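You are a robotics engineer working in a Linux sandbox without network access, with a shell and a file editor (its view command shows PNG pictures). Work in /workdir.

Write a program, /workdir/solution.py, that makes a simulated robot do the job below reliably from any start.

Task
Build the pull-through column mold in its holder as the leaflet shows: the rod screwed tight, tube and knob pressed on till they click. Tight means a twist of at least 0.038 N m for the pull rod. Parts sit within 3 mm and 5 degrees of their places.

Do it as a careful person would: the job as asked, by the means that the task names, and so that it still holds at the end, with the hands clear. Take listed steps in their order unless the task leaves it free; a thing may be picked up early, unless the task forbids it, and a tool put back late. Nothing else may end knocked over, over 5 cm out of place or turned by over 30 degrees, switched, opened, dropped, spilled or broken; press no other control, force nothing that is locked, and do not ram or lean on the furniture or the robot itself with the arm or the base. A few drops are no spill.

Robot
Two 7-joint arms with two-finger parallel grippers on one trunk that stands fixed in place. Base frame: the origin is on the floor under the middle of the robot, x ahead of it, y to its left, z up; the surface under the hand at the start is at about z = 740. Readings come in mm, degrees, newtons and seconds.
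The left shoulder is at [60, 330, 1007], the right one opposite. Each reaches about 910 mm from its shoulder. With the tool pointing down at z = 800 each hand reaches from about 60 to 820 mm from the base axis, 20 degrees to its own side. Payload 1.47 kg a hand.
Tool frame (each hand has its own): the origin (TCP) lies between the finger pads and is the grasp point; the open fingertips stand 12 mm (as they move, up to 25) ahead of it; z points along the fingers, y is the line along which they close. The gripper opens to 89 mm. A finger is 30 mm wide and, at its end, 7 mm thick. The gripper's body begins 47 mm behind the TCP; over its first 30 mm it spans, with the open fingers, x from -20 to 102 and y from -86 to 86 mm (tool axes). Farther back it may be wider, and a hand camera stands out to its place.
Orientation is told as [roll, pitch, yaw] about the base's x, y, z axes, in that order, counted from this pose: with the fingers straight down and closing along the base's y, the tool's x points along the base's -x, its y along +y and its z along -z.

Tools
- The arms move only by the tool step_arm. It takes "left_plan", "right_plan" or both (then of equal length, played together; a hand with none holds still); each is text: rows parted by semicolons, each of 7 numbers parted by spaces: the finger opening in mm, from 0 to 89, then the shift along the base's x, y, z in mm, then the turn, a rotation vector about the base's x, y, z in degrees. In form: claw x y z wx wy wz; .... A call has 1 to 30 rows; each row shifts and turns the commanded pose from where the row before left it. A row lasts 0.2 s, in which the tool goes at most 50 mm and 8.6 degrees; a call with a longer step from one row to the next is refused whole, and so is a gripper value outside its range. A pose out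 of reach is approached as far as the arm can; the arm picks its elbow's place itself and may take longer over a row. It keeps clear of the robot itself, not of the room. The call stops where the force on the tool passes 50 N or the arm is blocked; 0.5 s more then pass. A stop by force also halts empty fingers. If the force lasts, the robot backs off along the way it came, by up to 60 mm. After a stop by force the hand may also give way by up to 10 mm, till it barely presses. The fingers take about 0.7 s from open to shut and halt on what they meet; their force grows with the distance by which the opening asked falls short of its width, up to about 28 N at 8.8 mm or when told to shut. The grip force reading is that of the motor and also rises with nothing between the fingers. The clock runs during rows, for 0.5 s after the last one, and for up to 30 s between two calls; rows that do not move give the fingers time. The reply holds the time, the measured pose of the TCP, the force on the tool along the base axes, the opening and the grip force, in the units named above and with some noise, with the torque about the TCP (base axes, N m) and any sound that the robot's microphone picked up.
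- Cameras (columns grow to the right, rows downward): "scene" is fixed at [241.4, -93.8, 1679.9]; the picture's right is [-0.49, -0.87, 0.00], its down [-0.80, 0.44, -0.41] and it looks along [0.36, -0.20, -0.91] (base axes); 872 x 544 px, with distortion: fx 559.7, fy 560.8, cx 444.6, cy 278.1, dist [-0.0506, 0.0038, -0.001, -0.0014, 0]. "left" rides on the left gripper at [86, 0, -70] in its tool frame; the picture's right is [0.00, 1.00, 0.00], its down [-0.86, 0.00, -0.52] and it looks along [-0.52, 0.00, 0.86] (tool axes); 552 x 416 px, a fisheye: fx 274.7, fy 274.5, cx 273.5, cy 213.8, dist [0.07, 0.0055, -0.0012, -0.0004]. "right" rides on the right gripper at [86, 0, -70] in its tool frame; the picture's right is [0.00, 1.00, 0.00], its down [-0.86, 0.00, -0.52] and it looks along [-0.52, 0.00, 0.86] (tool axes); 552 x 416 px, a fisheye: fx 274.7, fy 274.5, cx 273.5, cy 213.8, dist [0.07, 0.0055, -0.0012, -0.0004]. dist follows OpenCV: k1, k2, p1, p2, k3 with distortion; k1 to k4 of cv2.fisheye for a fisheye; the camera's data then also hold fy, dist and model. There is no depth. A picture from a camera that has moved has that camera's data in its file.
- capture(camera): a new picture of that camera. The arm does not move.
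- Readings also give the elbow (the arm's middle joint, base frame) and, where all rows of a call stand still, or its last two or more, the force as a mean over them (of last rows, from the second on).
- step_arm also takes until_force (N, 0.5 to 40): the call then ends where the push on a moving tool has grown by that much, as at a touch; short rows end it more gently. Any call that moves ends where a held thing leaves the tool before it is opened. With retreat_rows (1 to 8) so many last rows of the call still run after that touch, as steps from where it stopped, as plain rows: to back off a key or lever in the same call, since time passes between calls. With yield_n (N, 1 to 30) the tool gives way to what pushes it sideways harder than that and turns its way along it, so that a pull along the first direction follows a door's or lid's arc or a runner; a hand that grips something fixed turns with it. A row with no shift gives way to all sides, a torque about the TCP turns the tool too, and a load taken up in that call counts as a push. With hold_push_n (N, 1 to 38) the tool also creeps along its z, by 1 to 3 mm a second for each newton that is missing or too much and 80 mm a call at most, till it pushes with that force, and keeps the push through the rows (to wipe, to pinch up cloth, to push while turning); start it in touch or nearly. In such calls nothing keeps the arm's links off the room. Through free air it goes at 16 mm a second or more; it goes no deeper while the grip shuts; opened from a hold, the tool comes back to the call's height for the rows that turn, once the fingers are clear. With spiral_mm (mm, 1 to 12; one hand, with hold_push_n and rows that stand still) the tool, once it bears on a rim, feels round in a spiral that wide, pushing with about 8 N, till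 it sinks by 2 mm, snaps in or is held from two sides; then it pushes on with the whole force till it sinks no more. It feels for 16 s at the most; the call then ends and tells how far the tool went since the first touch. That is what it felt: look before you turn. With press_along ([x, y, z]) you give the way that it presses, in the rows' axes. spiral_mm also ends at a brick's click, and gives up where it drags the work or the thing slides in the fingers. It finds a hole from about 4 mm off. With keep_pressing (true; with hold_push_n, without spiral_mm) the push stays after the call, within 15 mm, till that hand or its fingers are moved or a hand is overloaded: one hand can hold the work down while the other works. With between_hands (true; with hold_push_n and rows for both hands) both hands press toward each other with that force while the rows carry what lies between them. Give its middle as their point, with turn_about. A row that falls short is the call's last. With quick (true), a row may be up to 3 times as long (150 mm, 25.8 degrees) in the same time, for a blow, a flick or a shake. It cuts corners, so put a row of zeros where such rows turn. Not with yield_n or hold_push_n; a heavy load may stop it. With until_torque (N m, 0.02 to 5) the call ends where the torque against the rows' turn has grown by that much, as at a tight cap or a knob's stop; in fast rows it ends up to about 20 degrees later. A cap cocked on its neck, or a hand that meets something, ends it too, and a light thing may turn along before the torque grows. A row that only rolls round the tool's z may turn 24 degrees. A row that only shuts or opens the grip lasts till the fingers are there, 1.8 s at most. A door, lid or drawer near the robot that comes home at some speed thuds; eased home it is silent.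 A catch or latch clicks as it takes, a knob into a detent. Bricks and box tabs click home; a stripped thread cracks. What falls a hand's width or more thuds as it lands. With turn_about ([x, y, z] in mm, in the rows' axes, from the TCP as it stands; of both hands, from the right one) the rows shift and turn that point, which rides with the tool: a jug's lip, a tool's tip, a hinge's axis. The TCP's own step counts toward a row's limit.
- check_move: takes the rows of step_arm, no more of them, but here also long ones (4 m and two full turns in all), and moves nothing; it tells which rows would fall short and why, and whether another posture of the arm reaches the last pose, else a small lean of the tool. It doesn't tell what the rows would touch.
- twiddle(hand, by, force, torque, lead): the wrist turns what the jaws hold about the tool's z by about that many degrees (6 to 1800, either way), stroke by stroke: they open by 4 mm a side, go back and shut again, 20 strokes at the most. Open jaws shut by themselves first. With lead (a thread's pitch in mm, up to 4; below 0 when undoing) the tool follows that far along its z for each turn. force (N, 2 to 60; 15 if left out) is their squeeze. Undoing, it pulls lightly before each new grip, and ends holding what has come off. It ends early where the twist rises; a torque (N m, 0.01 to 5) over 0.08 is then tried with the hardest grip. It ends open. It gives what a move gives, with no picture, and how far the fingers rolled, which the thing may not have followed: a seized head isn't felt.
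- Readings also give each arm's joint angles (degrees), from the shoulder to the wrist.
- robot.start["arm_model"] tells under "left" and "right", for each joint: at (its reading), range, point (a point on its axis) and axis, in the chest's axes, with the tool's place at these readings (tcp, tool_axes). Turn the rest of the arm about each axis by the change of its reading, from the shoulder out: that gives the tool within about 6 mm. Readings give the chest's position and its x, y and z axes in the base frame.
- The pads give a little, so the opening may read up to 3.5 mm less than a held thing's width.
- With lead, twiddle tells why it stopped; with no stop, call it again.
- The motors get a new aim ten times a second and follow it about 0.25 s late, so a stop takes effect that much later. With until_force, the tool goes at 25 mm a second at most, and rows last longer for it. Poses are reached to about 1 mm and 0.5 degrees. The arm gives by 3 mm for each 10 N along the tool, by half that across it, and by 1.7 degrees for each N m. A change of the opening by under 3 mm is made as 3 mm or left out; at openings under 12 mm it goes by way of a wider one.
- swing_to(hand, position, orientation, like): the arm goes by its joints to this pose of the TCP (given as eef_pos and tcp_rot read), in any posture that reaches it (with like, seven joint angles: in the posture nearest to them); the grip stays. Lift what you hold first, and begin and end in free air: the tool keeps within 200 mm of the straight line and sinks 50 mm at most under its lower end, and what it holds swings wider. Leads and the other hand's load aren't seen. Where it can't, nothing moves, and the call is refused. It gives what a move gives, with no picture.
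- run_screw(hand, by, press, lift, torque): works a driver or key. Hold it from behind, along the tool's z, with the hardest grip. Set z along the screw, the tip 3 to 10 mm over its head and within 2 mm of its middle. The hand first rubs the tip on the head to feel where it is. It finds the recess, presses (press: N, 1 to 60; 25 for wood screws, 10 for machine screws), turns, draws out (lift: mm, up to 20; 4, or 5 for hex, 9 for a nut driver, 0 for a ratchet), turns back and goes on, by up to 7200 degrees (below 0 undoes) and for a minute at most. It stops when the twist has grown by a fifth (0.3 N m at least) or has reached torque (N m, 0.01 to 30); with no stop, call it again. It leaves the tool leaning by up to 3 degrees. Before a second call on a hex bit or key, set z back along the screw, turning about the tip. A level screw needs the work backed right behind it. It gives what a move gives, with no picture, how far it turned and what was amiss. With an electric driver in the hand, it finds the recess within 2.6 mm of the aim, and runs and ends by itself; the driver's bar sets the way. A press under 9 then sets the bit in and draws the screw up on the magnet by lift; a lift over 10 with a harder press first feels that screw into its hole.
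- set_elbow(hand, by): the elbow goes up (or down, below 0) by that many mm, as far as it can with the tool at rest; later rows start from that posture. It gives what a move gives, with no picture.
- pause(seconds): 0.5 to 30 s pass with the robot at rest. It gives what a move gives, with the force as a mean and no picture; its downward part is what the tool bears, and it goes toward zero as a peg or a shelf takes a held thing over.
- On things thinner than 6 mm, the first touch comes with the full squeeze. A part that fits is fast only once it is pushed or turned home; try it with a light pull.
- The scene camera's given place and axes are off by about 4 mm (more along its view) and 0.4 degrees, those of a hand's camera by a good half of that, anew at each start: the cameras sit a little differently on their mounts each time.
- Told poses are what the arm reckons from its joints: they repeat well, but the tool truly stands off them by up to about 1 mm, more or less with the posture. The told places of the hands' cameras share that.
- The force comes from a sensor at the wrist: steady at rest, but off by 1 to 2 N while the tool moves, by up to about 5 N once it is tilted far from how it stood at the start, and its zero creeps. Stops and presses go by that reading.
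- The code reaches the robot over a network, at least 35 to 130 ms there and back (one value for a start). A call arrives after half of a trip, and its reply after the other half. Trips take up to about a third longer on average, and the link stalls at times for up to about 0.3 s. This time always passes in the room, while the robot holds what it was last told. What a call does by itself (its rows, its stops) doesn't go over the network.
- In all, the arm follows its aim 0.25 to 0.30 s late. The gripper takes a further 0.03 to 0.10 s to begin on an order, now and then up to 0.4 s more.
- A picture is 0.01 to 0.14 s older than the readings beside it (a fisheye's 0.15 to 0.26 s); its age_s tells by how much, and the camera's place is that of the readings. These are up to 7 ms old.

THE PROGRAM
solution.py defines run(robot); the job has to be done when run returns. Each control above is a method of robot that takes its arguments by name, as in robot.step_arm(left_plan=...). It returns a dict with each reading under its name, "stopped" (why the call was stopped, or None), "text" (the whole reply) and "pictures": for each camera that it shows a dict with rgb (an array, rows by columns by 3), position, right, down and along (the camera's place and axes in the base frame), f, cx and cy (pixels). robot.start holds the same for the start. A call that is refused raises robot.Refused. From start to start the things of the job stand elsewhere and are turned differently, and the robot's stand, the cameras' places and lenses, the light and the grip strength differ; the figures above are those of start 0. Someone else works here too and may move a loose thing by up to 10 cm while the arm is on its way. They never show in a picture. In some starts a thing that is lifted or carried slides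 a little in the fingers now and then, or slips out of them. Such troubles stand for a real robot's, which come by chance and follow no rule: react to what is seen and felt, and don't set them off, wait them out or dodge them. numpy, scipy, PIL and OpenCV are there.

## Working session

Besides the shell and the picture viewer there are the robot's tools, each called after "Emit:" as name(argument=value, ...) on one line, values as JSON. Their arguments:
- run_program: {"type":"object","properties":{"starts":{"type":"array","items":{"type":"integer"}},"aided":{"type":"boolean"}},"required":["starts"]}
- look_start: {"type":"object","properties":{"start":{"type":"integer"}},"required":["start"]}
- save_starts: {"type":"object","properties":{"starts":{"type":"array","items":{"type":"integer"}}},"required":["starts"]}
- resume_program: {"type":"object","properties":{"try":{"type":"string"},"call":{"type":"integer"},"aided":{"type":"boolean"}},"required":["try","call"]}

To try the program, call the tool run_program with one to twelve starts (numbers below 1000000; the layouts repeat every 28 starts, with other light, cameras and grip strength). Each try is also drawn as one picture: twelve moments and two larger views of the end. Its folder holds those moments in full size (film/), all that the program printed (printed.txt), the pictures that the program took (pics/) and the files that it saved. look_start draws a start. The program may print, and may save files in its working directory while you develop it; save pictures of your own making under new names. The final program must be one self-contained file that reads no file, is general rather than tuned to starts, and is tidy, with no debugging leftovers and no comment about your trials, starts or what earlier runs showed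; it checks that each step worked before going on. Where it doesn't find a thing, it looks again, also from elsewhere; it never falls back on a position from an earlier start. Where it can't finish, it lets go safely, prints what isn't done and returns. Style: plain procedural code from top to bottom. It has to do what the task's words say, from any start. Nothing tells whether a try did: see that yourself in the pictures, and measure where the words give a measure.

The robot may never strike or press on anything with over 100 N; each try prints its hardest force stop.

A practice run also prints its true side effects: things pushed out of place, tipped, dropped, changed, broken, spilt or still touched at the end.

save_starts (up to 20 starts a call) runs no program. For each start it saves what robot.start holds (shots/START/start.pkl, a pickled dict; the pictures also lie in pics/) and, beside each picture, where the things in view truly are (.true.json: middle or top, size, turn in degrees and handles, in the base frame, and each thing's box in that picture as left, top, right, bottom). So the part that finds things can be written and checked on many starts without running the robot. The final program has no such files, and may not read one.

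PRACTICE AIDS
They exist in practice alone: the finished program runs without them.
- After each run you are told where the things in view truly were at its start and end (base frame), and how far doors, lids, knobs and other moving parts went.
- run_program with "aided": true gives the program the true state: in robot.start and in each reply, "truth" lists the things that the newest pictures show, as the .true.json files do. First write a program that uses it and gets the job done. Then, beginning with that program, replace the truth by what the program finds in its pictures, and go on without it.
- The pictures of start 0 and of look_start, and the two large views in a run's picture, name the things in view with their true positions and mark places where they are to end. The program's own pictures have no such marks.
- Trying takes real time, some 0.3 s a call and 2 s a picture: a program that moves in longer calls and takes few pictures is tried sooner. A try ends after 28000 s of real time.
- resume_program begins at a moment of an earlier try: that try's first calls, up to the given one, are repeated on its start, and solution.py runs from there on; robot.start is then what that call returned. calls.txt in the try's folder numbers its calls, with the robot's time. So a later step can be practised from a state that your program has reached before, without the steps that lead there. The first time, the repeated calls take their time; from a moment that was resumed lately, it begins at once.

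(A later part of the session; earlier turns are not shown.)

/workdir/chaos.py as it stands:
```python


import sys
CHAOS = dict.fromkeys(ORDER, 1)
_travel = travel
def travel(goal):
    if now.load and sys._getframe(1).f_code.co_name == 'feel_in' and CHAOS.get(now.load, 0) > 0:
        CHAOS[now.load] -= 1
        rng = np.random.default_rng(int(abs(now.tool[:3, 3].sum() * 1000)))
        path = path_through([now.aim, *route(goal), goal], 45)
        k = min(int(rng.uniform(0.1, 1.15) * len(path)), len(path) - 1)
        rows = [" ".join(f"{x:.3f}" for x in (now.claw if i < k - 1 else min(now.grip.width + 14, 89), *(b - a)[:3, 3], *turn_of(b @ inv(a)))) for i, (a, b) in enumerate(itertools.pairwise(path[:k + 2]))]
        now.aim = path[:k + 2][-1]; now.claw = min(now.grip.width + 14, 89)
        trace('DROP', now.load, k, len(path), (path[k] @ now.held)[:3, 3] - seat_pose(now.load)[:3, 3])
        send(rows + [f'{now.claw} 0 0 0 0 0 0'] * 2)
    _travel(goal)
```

```bash
cd /workdir && ls && cat mk.sh && wc -l v.py p.py t.py dev.py chaos.py && cat t.py
```

```text
cam.py
chaos.py
dev.py
dims.py
e1.py
e10.py
e11.py
e12.py
e13.py
e14.py
e2.py
e3.py
e4.py
e5.py
e6.py
e7.py
e8.py
e9.py
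fit0.py
g1.py
g2.py
g3.py
g4.py
g5.py
g6.py
g7.py
g8.py
h1.py
h10.py
h11.py
h12.py
h2.py
h3.py
h4.py
h5.py
h6.py
h7.py
h8.py
h9.py
k1.py
k2.py
k3.py
k4.py
k5.py
k6.py
k7.py
k8.py
k9.py
lib0.py
lib1.py
m1.py
m10.py
m11.py
m12.py
m2.py
m3.py
m4.py
m5.py
m6.py
m7.py
m8.py
m9.py
mk.sh
mont.py
n1.py
n10.py
n11.py
n12.py
n13.py
n2.py
n3.py
n4.py
n5.py
n6.py
n7.py
n8.py
n9.py
off.py
p.py
pics
rep.py
res.py
runs
shots
show.sh
solution.py
start0
summ.py
t.py
v.py
w
x1.py
#!/bin/bash
cat "$@" > /workdir/solution.py
  629 v.py
  244 p.py
  498 t.py
   37 dev.py
   16 chaos.py
 1424 total


# ---------------------------------------------------------------- moving and looking

def note(reply):
    """Keep the readings of a reply, and tell why its call was stopped."""
    now.tool = frame(reply["right_eef_pos"], Rotation.from_euler("xyz", reply["right_tcp_rot"], degrees=True).as_rotvec(degrees=True)) @ DOWN
    now.opening, now.squeeze = reply["right_opening"], reply["right_grip_force"]
    now.force = np.array(reply["right_contact_force"], float)
    now.heard = reply.get("heard") or now.heard
    return reply["stopped"]


def holding():
    return abs(now.opening - now.grip.held) < 3 and now.squeeze > 2.5


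def send(rows, **options):
    """Play rows with the right hand; tells whether they were stopped."""
    stopped = None
    while rows and not stopped:
        stopped = note(now.robot.step_arm(right_plan=";".join(rows[:30]), **options))
        rows = rows[30:]
    if stopped:
        now.aim = now.tool
    if now.load and not holding():
        name, now.load = now.load, None
        raise Mishap(f"the {name} has slipped from the fingers")
    return bool(stopped)


def move(*goals, step=45, pressing=False, **options):
    """Move the tool through some poses; tells whether it was stopped on the way."""
    rows = [" ".join(f"{number:.3f}" for number in (now.claw, *(end - start)[:3, 3], *turn_of(end @ inv(start))))
            for start, end in itertools.pairwise(path_through([now.aim, *goals], step))]
    now.aim = goals[-1]
    stopped = send(rows, **options)
    if not stopped and not pressing:
        aim, reached = numbers_of(now.aim), numbers_of(now.tool)
        aim += (reached - aim) * (0.25 if norm(reached - aim) < 2.5 else 1)
        now.aim = hand_pose(aim[:3], aim[3], aim[4:])
    return stopped


def set_claw(opening):
    if opening != now.claw:
        now.claw = opening
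        send([f"{opening:.1f} 0 0 0 0 0 0"])


def travel(goal):
    """Take the hand to a pose in free air."""
    if move(*route(goal), goal):
        raise Mishap("the hand was stopped on its way")
    for _ in range(2):
        if norm((now.tool - goal)[:3]) > 1.5:
            move(goal)
    if norm((now.tool - goal)[:3]) > 4:
        raise Mishap("the hand did not get where it should")


def creep(goal, force, step=5):
    """Move the tool in a line, but not against something; tells whether it got there."""
    return not (move(goal, step=step, until_force=force) and move(goal, step=1, until_force=force))


def withdraw(goal):
    """Take the hand away from what it touches."""
    if all(move(goal, step=8) for _ in range(3)):
        raise Mishap("the hand does not come free")


def look():
    """A picture from the hand at rest."""
    note(now.robot.pause(seconds=0.5))
    view = dict(now.robot.capture(camera="right")["pictures"]["right"], tool=now.tool, opening=now.opening)
    if now.wood is not None:
        develop(view, 2 if now.load else 5)
    return view


def look_from(tools):
    views = []
    for tool in tools:
        travel(tool)
        views.append(look())
    return views


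def survey(shift=0):
    """Pictures of the whole table from above."""
    places = [(480, -560), (480, -330), (480, -100), (690, -100), (690, -330), (690, -560)]
    return look_from(hand_pose((x - abs(shift), y + shift, now.table + 300), 180 + shift / 2, (0, -15)) for x, y in places)


def get_ready(robot):
    """Bring the left hand out of the way and the right one into its working posture."""
    now.robot, now.heard, now.claw, now.load, now.wood = robot, "", WIDE, None, None
    now.table, now.poses, now.built, now.clutter = 740, {}, [], np.zeros((0, 3))
    note(robot.start)
    picture = robot.start["pictures"]["right"]
    axes = Rotation.from_matrix(np.transpose([picture[key] for key in ("right", "down", "along")]))
    now.mount = inv(now.tool) @ frame(picture["position"], axes.as_rotvec(degrees=True))
    robot.step_arm(**{f"{hand}_plan": ";".join([f"{WIDE} 0 0 {max(1080 - robot.start[hand + '_eef_pos'][2], 0) / 8:.1f} 0 0 0"] * 8)
                      for hand in ("left", "right")})
    for hand, place in (("left", [380, 380, 1100]), ("right", [420, -450, 1080])):
        note(robot.swing_to(hand=hand, position=place, orientation=[0, 0, 180], like=[0, 0, 0, 100, 0, 90, 0]))
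    now.aim = now.tool


def find_holder(shift):
    """Find the holder and calibrate the camera on it; returns all pictures taken."""
    views = survey(shift)
    now.wood = wood_colour(views)
    for view in views:
        develop(view, 12)
    holder, sure = search("holder", views, table_cells(views)[1])
    if sure < SURE:
        raise Mishap("the holder is not to be seen")
    views += look_from(hand_pose(holder[:3, 3] + (-15, 0, 205), yaw) for yaw in (90, 180, 270))
    now.poses["holder"] = holder
    if min(calibrate(views) for _ in range(2)) < 0.45:
        del now.poses["holder"]
        raise Mishap("the pictures of the holder do not agree")
    for view in views:
        develop(view)
    now.poses["holder"] = fit("holder", now.poses["holder"], views[-3:], (2, 2, 2, 0.001, 0.001, 1))[0]
    now.table = now.poses["holder"][2, 3]
    trace("holder", now.poses["holder"][:3, 3], yaw_of(now.poses["holder"]))
    return views


def near_seat(name, views):
    """The pose in which the pictures show a part in its seat or on a rim above it, and how sure that is."""
    heights = {0, -HOME.get(name, 0), *(depth for _, _, depth in RIMS[name])} - {-1}
    fits = [fit(name, raised(seat_pose(name), height), views, (1, 1, 1, 1, 1, 1), reaches=(4, 3, 2, 1.5)) for height in heights]
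    pose, share, evidence = max(fits, key=lambda result: result[1])
    trace("near_seat", name, (inv(seat_pose(name)) @ pose)[:3, 3], turn_of(inv(seat_pose(name)) @ pose), [f[1] for f in fits], evidence, overlap(name, pose, views, np.zeros((1, 3))))
    return pose, 2.3 * share if name == "rod" else share + overlap(name, pose, views, np.zeros((1, 3)))[0] + 0.3


def find(name, views, floor, thorough):
    """The likeliest pose of a thing, or None, and how sure that is."""
    finds = [rod_in_block(views) if name == "rod" else search(name, views, floor)]
    if thorough and name in ORDER:
        finds.append(rod_fallen(views, floor) if name == "rod" else search_askew(name, views, floor))
    if name == ORDER[len(now.built)]:
        finds.append(near_seat(name, views))
    pose, sure = max(finds, key=lambda result: result[1])
    trace("stock", name, [f[1] for f in finds], pose is not None and (middle_of(name, pose), tilt_of(pose), yaw_of(pose)))
    return flipped(name, pose) if name in EITHER_WAY_UP and sure and pose[2, 2] < 0 else pose, sure


def take_stock(views):
    """Find the block and all parts that are not yet in place, the plain cases first, and map everything else."""
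    table, floor = table_cells(views)
    loose = [name for name in ("screen", "cup", "lid", "knob", "tube", "block", "cone", "rod") if name not in now.built]
    now.poses = {name: pose for name, pose in now.poses.items() if name not in loose}
    for thorough in (False, True):
        for name in loose:
            if name not in now.poses and (thorough or name != ORDER[len(now.built)]):
                pose, sure = find(name, views, floor, thorough)
                if sure > SURE * (1 if thorough else 1.25):
                    now.poses[name] = pose
    map_clutter(views, table)


def inspect(name):
    """Look at a part in the column from two sides."""
    top = apply(seat_pose(name), 2 * MODEL[name]["middle"])
    place = (*top[:2], max(top[2] + 60, top_of_column() + 30))
    yaws = (180, 110) if numbers_of(now.aim)[3] > 150 else (110, 180)
    tools = [hand_pose(place, yaw) for yaw in yaws]
    while min(clearance(hand_boxes(WIDE), tool, obstacles()) for tool in tools) < 12:
        tools = [raised(tool, 20) for tool in tools]
    set_claw(WIDE)
    now.poses[name], sure = near_seat(name, look_from(tools))
    if sure < SURE:
        del now.poses[name]
        raise Mishap(f"the {name} is not to be seen in its seat")


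def height_over_seat(name, pose):
    """How high a part stands over its seat, or infinity if it is beside it or askew."""
    off = inv(seat_pose(name)) @ pose
    return off[2, 3] if norm(off[:2, 3]) < 2.5 and tilt_of(off) < 4 else np.inf


# ---------------------------------------------------------------- handling the parts

def locate(name):
    """Look at a part from where the hand is; returns how it lies off the pose it was thought to have."""
    view, before = look(), now.poses[name]
    pose, share, evidence = fit(name, before, [view], (3, 3, 0.3, 0.7, 0.7, 3))
    trace("locate", name, middle_of(name, pose) - middle_of(name, before), turn_of(pose @ inv(before)), share, evidence, overlap(name, pose, [view], np.zeros((1, 3))))
    if share < 0.45:
        raise Mishap(f"the {name} is no longer where it was")
    now.poses[name] = pose
    return pose @ inv(before)


def reach_for(name, tool, opening):
    """Bring the open fingers round a part; returns the tool's pose."""
    set_claw(WIDE)
    travel(backed(tool))
    tool = locate(name) @ tool
    set_claw(opening)
    move(backed(tool, STAND_OFF - 10))
    if not creep(tool, 4):
        trace("bump", (inv(tool) @ now.tool)[:3, 3], now.force)
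        move(backed(tool), step=10)
        raise Mishap(f"the fingers met something on their way to the {name}")
    return tool


def pick_up(plan):
    name, now.grip, now.poses[plan.name] = plan.name, plan.grip, plan.start
    reach_for(name, plan.take, plan.opening)
    pose = now.poses[name]
    set_claw(plan.grip.asked)
    trace("gripped", name, now.opening, now.squeeze, now.force, (inv(now.tool) @ pose @ frame(plan.hold[:3, 3] * UP))[:3, 3])
    if not holding():
        set_claw(plan.opening)
        move(backed(now.aim), step=10)
        raise Mishap(f"the fingers did not close on the {name}")
    now.load, now.held, now.taken = name, inv(now.tool) @ pose, (now.tool, plan.opening)
    del now.poses[name]
    lift = 45
    if norm((middle_of(name, pose) - seat_pose("cup")[:3, 3])[:2]) < 30:
        lift = max(lift, top_of_column() + 25 - apply(pose, MODEL[name]["corners"])[:, 2].min())
    if move(raised(now.aim, lift), step=5, until_force=15):
        raise Mishap(f"the {name} does not come free")


def squeezed(pose):
    """The pose of the part in the fingers, with the narrowing that the grip gives a soft one."""
    narrow = np.diag([1, now.grip.held / now.grip.width if now.grip.asked else 1, 1, 1])
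    return now.tool @ narrow @ inv(now.tool) @ pose


def slid_pose(view, start, fitted):
    """The pose into which the part in the fingers has slid, if the picture fits that far better than another one."""
    name, axes = now.load, now.tool[:3, :3]
    spins = range(-21, 22, 3) if name == "screen" else [0]
    turns = grid(np.arange(-10, 11) * 85 / norm(MODEL[name]["half"]), spins)
    poses = [turned(name, start @ frame(turn=spin * UP), pitch * axes[:, 1]) for pitch, spin in turns]
    shifts = grid(range(-15, 16), [0], range(-12, 21)) @ axes.T
    pads = apply(now.tool, (fingertip(now.opening) - 10) * UP)
    slides = (np.array([apply(pose @ inv(start), pads) for pose in poses])[:, None] + shifts - pads) @ axes
    scores = likeness(name, poses, view, shifts) - norm(slides * (3, 0, 0.5), axis=2) - (10 * turns.any(1) + (norm(turns, axis=1) / 4) ** 2)[:, None]
    pose, shift = np.unravel_index(scores.argmax(), scores.shape)
    unmoved = likeness(name, [start, fitted], view, np.zeros((1, 3))).max()
    trace("slid?", name, unmoved, scores.max(), slides[pose, shift], turns[pose])
    return frame(shifts[shift]) @ poses[pose] if scores.max() > unmoved + 5 + 0.2 * abs(unmoved) else None


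def sight_load(view):
    """Measure the part in the fingers; tells whether it has slid in them."""
    name, start = now.load, squeezed(now.tool @ now.held)
    axes = np.eye(4)
    axes[:3, :3] = np.c_[np.cross(now.tool[:3, 1], start[:3, 2]), now.tool[:3, 1], start[:3, 2]]
    leeway = (0.5, 0.2, 0.3, 0.15, 0.15, 1 if name == "screen" else 0.15)
    pose, share, _ = fit(name, start, [view], leeway, axes)
    guess, slid = slid_pose(view, start, pose), False
    if guess is not None:
        other, more, _ = fit(name, guess, [view], np.add(leeway, (0.5, 0, 0.5, 0, 20 / MODEL[name]["half"][2], 0)), axes, reaches=(3, 2, 1.5, 1.5))
        pose, slid = (other, True) if more > share - 0.05 else (pose, False)
    held = inv(now.tool) @ pose @ inv(start) @ now.tool @ now.held
    trace("load", name, (held - now.held)[:3, 3], turn_of(held @ inv(now.held)), more if slid else share)
    now.held = held
    return slid


def sight_rim(view, rim):
    """Measure the part in the fingers and the rim that it has to pass in one picture, so that their errors cancel."""
    name, (base, height, _) = now.load, RIMS[now.load][rim]
    load, below = now.tool @ now.held, now.poses[base]
    pivot = frame(middle_of(name, load) - now.tool[:3, 3]) @ now.tool
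    centre = apply(below, height * UP)

    def moved(numbers):
        return (pivot @ frame(numbers[:3], numbers[3:6]) @ inv(pivot),
                frame(centre + (*numbers[6:8], 0), numbers[8:]) @ frame(-centre) @ below)

    def poses_for(numbers):
        shift, pose = moved(numbers)
        return to_camera(view) @ np.array([shift @ squeezed(load), pose])

    others = {other: pose for other, pose in now.poses.items() if other != base}
    items = [(view, name, now.poses), (view, base, {**others, name: squeezed(load)})]
    numbers, lengths = align(items, poses_for, (0.2, 0.1, 0.3, 0.05, 0.05, 0.05, 0.15, 0.15, 0.03, 0.03, 0.2), (5, 3, 2, 1.5, 1.5))
    trace("rim", base, numbers, lengths[:, 0] / (lengths.sum(1) + 1))
    if lengths[1, 0] > 0.4 * lengths[1].sum():
        shift, now.poses[base] = moved(numbers)
        now.held = inv(now.tool) @ shift @ load


def tool_for(goal, tool):
    """The tool's pose, near a given one, in which the part in the fingers has a pose or one just like it."""
    turn = yaw_of(inv(goal) @ tool @ now.held)
    return goal @ frame(turn=(0, 0, turn if now.load in ROUND else 90 * round(turn / 90))) @ inv(now.held)


def let_go(opening):
    name, now.load = now.load, None
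    now.poses[name] = now.tool @ now.held
    set_claw(opening)
    move(backed(now.aim), step=15)


def set_down(goal, tool, opening):
    """Put the part in the fingers on the table in some pose, with the tool about in another."""
    travel(raised(tool_for(goal, tool), 35))
    sight_load(look())
    tool = tool_for(goal, tool)
    move(raised(tool, 12), step=5)
    creep(raised(tool, -5), 3, 1)
    let_go(opening)


def likeliest_seat(misses):
    """Where a seat most likely lies (x, y, yaw), after the part has stopped short of it at some places and heights.

    On a rim's chamfer it stops the higher, the farther off it is.
    """
    span, round_part = np.arange(-15, 16) / 5, now.load in ROUND
    seats = grid(span, span, [0] if round_part else span[9:22:2])
    chance = np.exp(-((seats / (1, 1, 0.5)) ** 2).sum(1) / 2)
    if misses:
        off = np.abs(seats[:, None] - np.array(misses)[:, :3])
        away = norm(off[..., :2], axis=2) if round_part else off[..., :2].max(2) + off[..., 2] / 2
        chance *= (1 - 0.7 * np.exp(-(away / 0.6) ** 2)).prod(1)
        levels = [np.array(misses)[:, 3] - np.minimum(away, chamfer) for chamfer in (0, 1.5, 3)]
        chance *= sum((1 / (1 + ((level.T - level.mean(1)) / 0.4) ** 2)).prod(0) for level in levels)
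    return seats[chance.argmax()]


def pass_rim(rim, misses):
    """Try the part in the fingers on a rim a few times, lightly, till it sinks past it."""
    name = now.load
    seat, depth = seat_pose(name, rim), RIMS[name][rim][2]
    for _ in range(5):
        x, y, yaw = likeliest_seat(misses)
        tool = tool_for(seat @ frame((x, y, 0), (0, 0, yaw)), now.tool)
        if min(clearance(hand_boxes(now.opening), tool, obstacles()), 50 * (1.1 - strain(tool))) < 0.1:
            raise Mishap(f"the {name} has slid too far in the fingers")
        height = (now.tool @ now.held - seat)[2, 3]
        move(raised(now.aim, 2), raised(tool, height + 2))
        if height > depth + 55:
            creep(raised(tool, depth + 15), 3)
            return
        if height > depth + 6:
            move(raised(tool, depth + 4), step=3, until_force=3)
        touched = move(raised(tool, -6), step=1, until_force=3)
        off = inv(seat) @ now.tool @ now.held
        height = off[2, 3]
        trace("feel", name, (x, y, yaw), (*off[:2, 3], (yaw_of(off) + 45) % 90 - 45, height), now.force)
        if not touched:  # it went down beside its seat
            move(raised(now.aim, depth + 30), step=10)
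        elif name == "rod" and height > depth + 3:  # it has slid down in the fingers
            now.held = inv(now.tool) @ raised(now.tool @ now.held, depth - height)
        else:
            misses.append((*off[:2, 3], (yaw_of(off) + 45) % 90 - 45, height))
        if not 0.4 * depth < height < depth + 3:
            return


def feel_in(tool):
    """Bring the part in the fingers into its seat, with the tool about in some pose."""
    name, misses, last = now.load, [], None
    depths = np.array([depth for _, _, depth in RIMS[name]])
    travel(raised(tool_for(seat_pose(name), tool), top_of_column() + 25 - seat_pose(name)[2, 3]))
    for _ in range(14):
        view = look()
        slid = sight_load(view)
        height = (now.tool @ now.held - seat_pose(name))[2, 3]
        if height < max(0.4 * depths[-1], depths[-1] - 7):
            trace("seated", name, height, now.force)
            return
        rim = np.count_nonzero(depths[:-1] > height + 8)
        if slid or rim != last or not 0 < len(misses) < 20:
            misses, last = [], rim
            sight_rim(view, rim)
        pass_rim(rim, misses)
    raise Mishap(f"the {name} does not go into its seat")


def bring(name):
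    """Bring a part into its seat."""
    for _ in range(5):
        if name not in now.poses:
            raise Mishap(f"the {name} is not to be seen")
        if height_over_seat(name, now.poses[name]) < 2:
            return
        plan, to_seat = next_move(name)
        pick_up(plan)
        if to_seat:
            feel_in(plan.put)
            let_go(plan.release)
            inspect(name)
        else:
            set_down(plan.goal, plan.put, plan.release)
            set_claw(WIDE)
            take_stock(survey())
    raise Mishap(f"the {name} does not stay in its seat")


def screw_tight():
    """Turn the rod into the screen's hub till it resists well over the twist asked for."""
    top = apply(now.poses["rod"], 155 * UP)
    reach_for("rod", hand_pose(top + (fingertip(8) - 30) * UP), 24)
    for _ in range(6):
        reply = now.robot.twiddle(hand="right", by=1800, lead=1, torque=0.06)
        tight = "twist" in (note(reply) or "") and abs(reply["fingers rolled"]) < 120
        trace("twiddle", reply["stopped"], reply["fingers rolled"], numbers_of(now.tool))
        if tight:
            break
    now.aim, now.claw = now.tool, now.opening
    set_claw(24)
    move(backed(now.aim), step=15)
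    inspect("rod")
    if not tight or height_over_seat("rod", now.poses["rod"]) > 2 - HOME["rod"]:
        raise Mishap("the rod is not screwed tight")


def press_home(name):
    """Press on a part with the fingertips, step by step and without drifting aside, till it clicks.

    On the tube they lie across two corners, since they would slip off a wall.
    """
    pose = now.poses[name]
    opening, yaw = (44, 135 + yaw_of(pose) % 90) if name == "tube" else (0, 180)
    tool = hand_pose(apply(pose, 2 * MODEL[name]["middle"]) + fingertip(opening) * UP, yaw)
    travel(raised(tool, STAND_OFF))
    set_claw(opening)
    move(raised(tool, 5), step=10)
    move(raised(tool, -5), step=1, until_force=3)
    start, aim, rest = numbers_of(now.tool), numbers_of(now.aim), now.aim
    for _ in range(21):
        drift = numbers_of(now.tool) - start
        trace("press", name, drift, now.force, now.opening, now.heard)
        home = "snap" in now.heard or now.force[2] > 39
        if home or norm(drift[:3]) > 6:
            break
        aim += (*(0.2 * now.force[:2]), -2, 0, 0, 0) - drift * (0.5, 0.5, 0, 0, 0.7, 0.7)
        move(hand_pose(aim[:3], aim[3], aim[4:]), pressing=True)
    withdraw(raised(rest, STAND_OFF))
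    inspect(name)
    if not home or height_over_seat(name, now.poses[name]) > 2:
        raise Mishap(f"the {name} has not clicked home")


def install(name):
    now.heard = ""
    bring(name)
    if name == "rod":
        screw_tight()
    elif name in HOME and "snap" not in now.heard:
        press_home(name)
    now.poses[name] = raised(now.poses[name], -height_over_seat(name, now.poses[name]) - HOME.get(name, 0))
    now.built.append(name)


def recover():
    """Get the hand free and empty after a mishap; a part still in it goes back to where it was taken."""
    if now.load:
        move(raised(now.aim, max(top_of_column() + 25 - (now.tool @ now.held)[2, 3], 0)), step=10)
        tool, opening = now.taken
        travel(raised(tool, 45))
        creep(raised(tool, -10), 3, 2)
        let_go(opening)
    set_claw(WIDE)


def run(robot):
    get_ready(robot)
    failures = 0
    while len(now.built) < len(ORDER) and failures < 7:
        try:
            if failures or not now.built:
                recover()
                shift = (0, 0, 50, -50)[failures % 4]
                take_stock(survey(shift) if "holder" in now.poses else find_holder(shift))
            install(ORDER[len(now.built)])
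            failures = 0
        except (Mishap, robot.Refused) as mishap:
            print(f"Mishap: {mishap}.")
            trace("MISHAP", mishap)
            failures += 1
    try:
        recover()
        move(raised(now.aim, max(now.table + 300 - now.aim[2, 3], 0)))
    except (Mishap, robot.Refused) as mishap:
        print(f"Mishap: {mishap}.")
    if len(now.built) < len(ORDER):
        print("Not in place:", ", ".join(ORDER[len(now.built):]))
    else:
        print("The column mold is built.")
```

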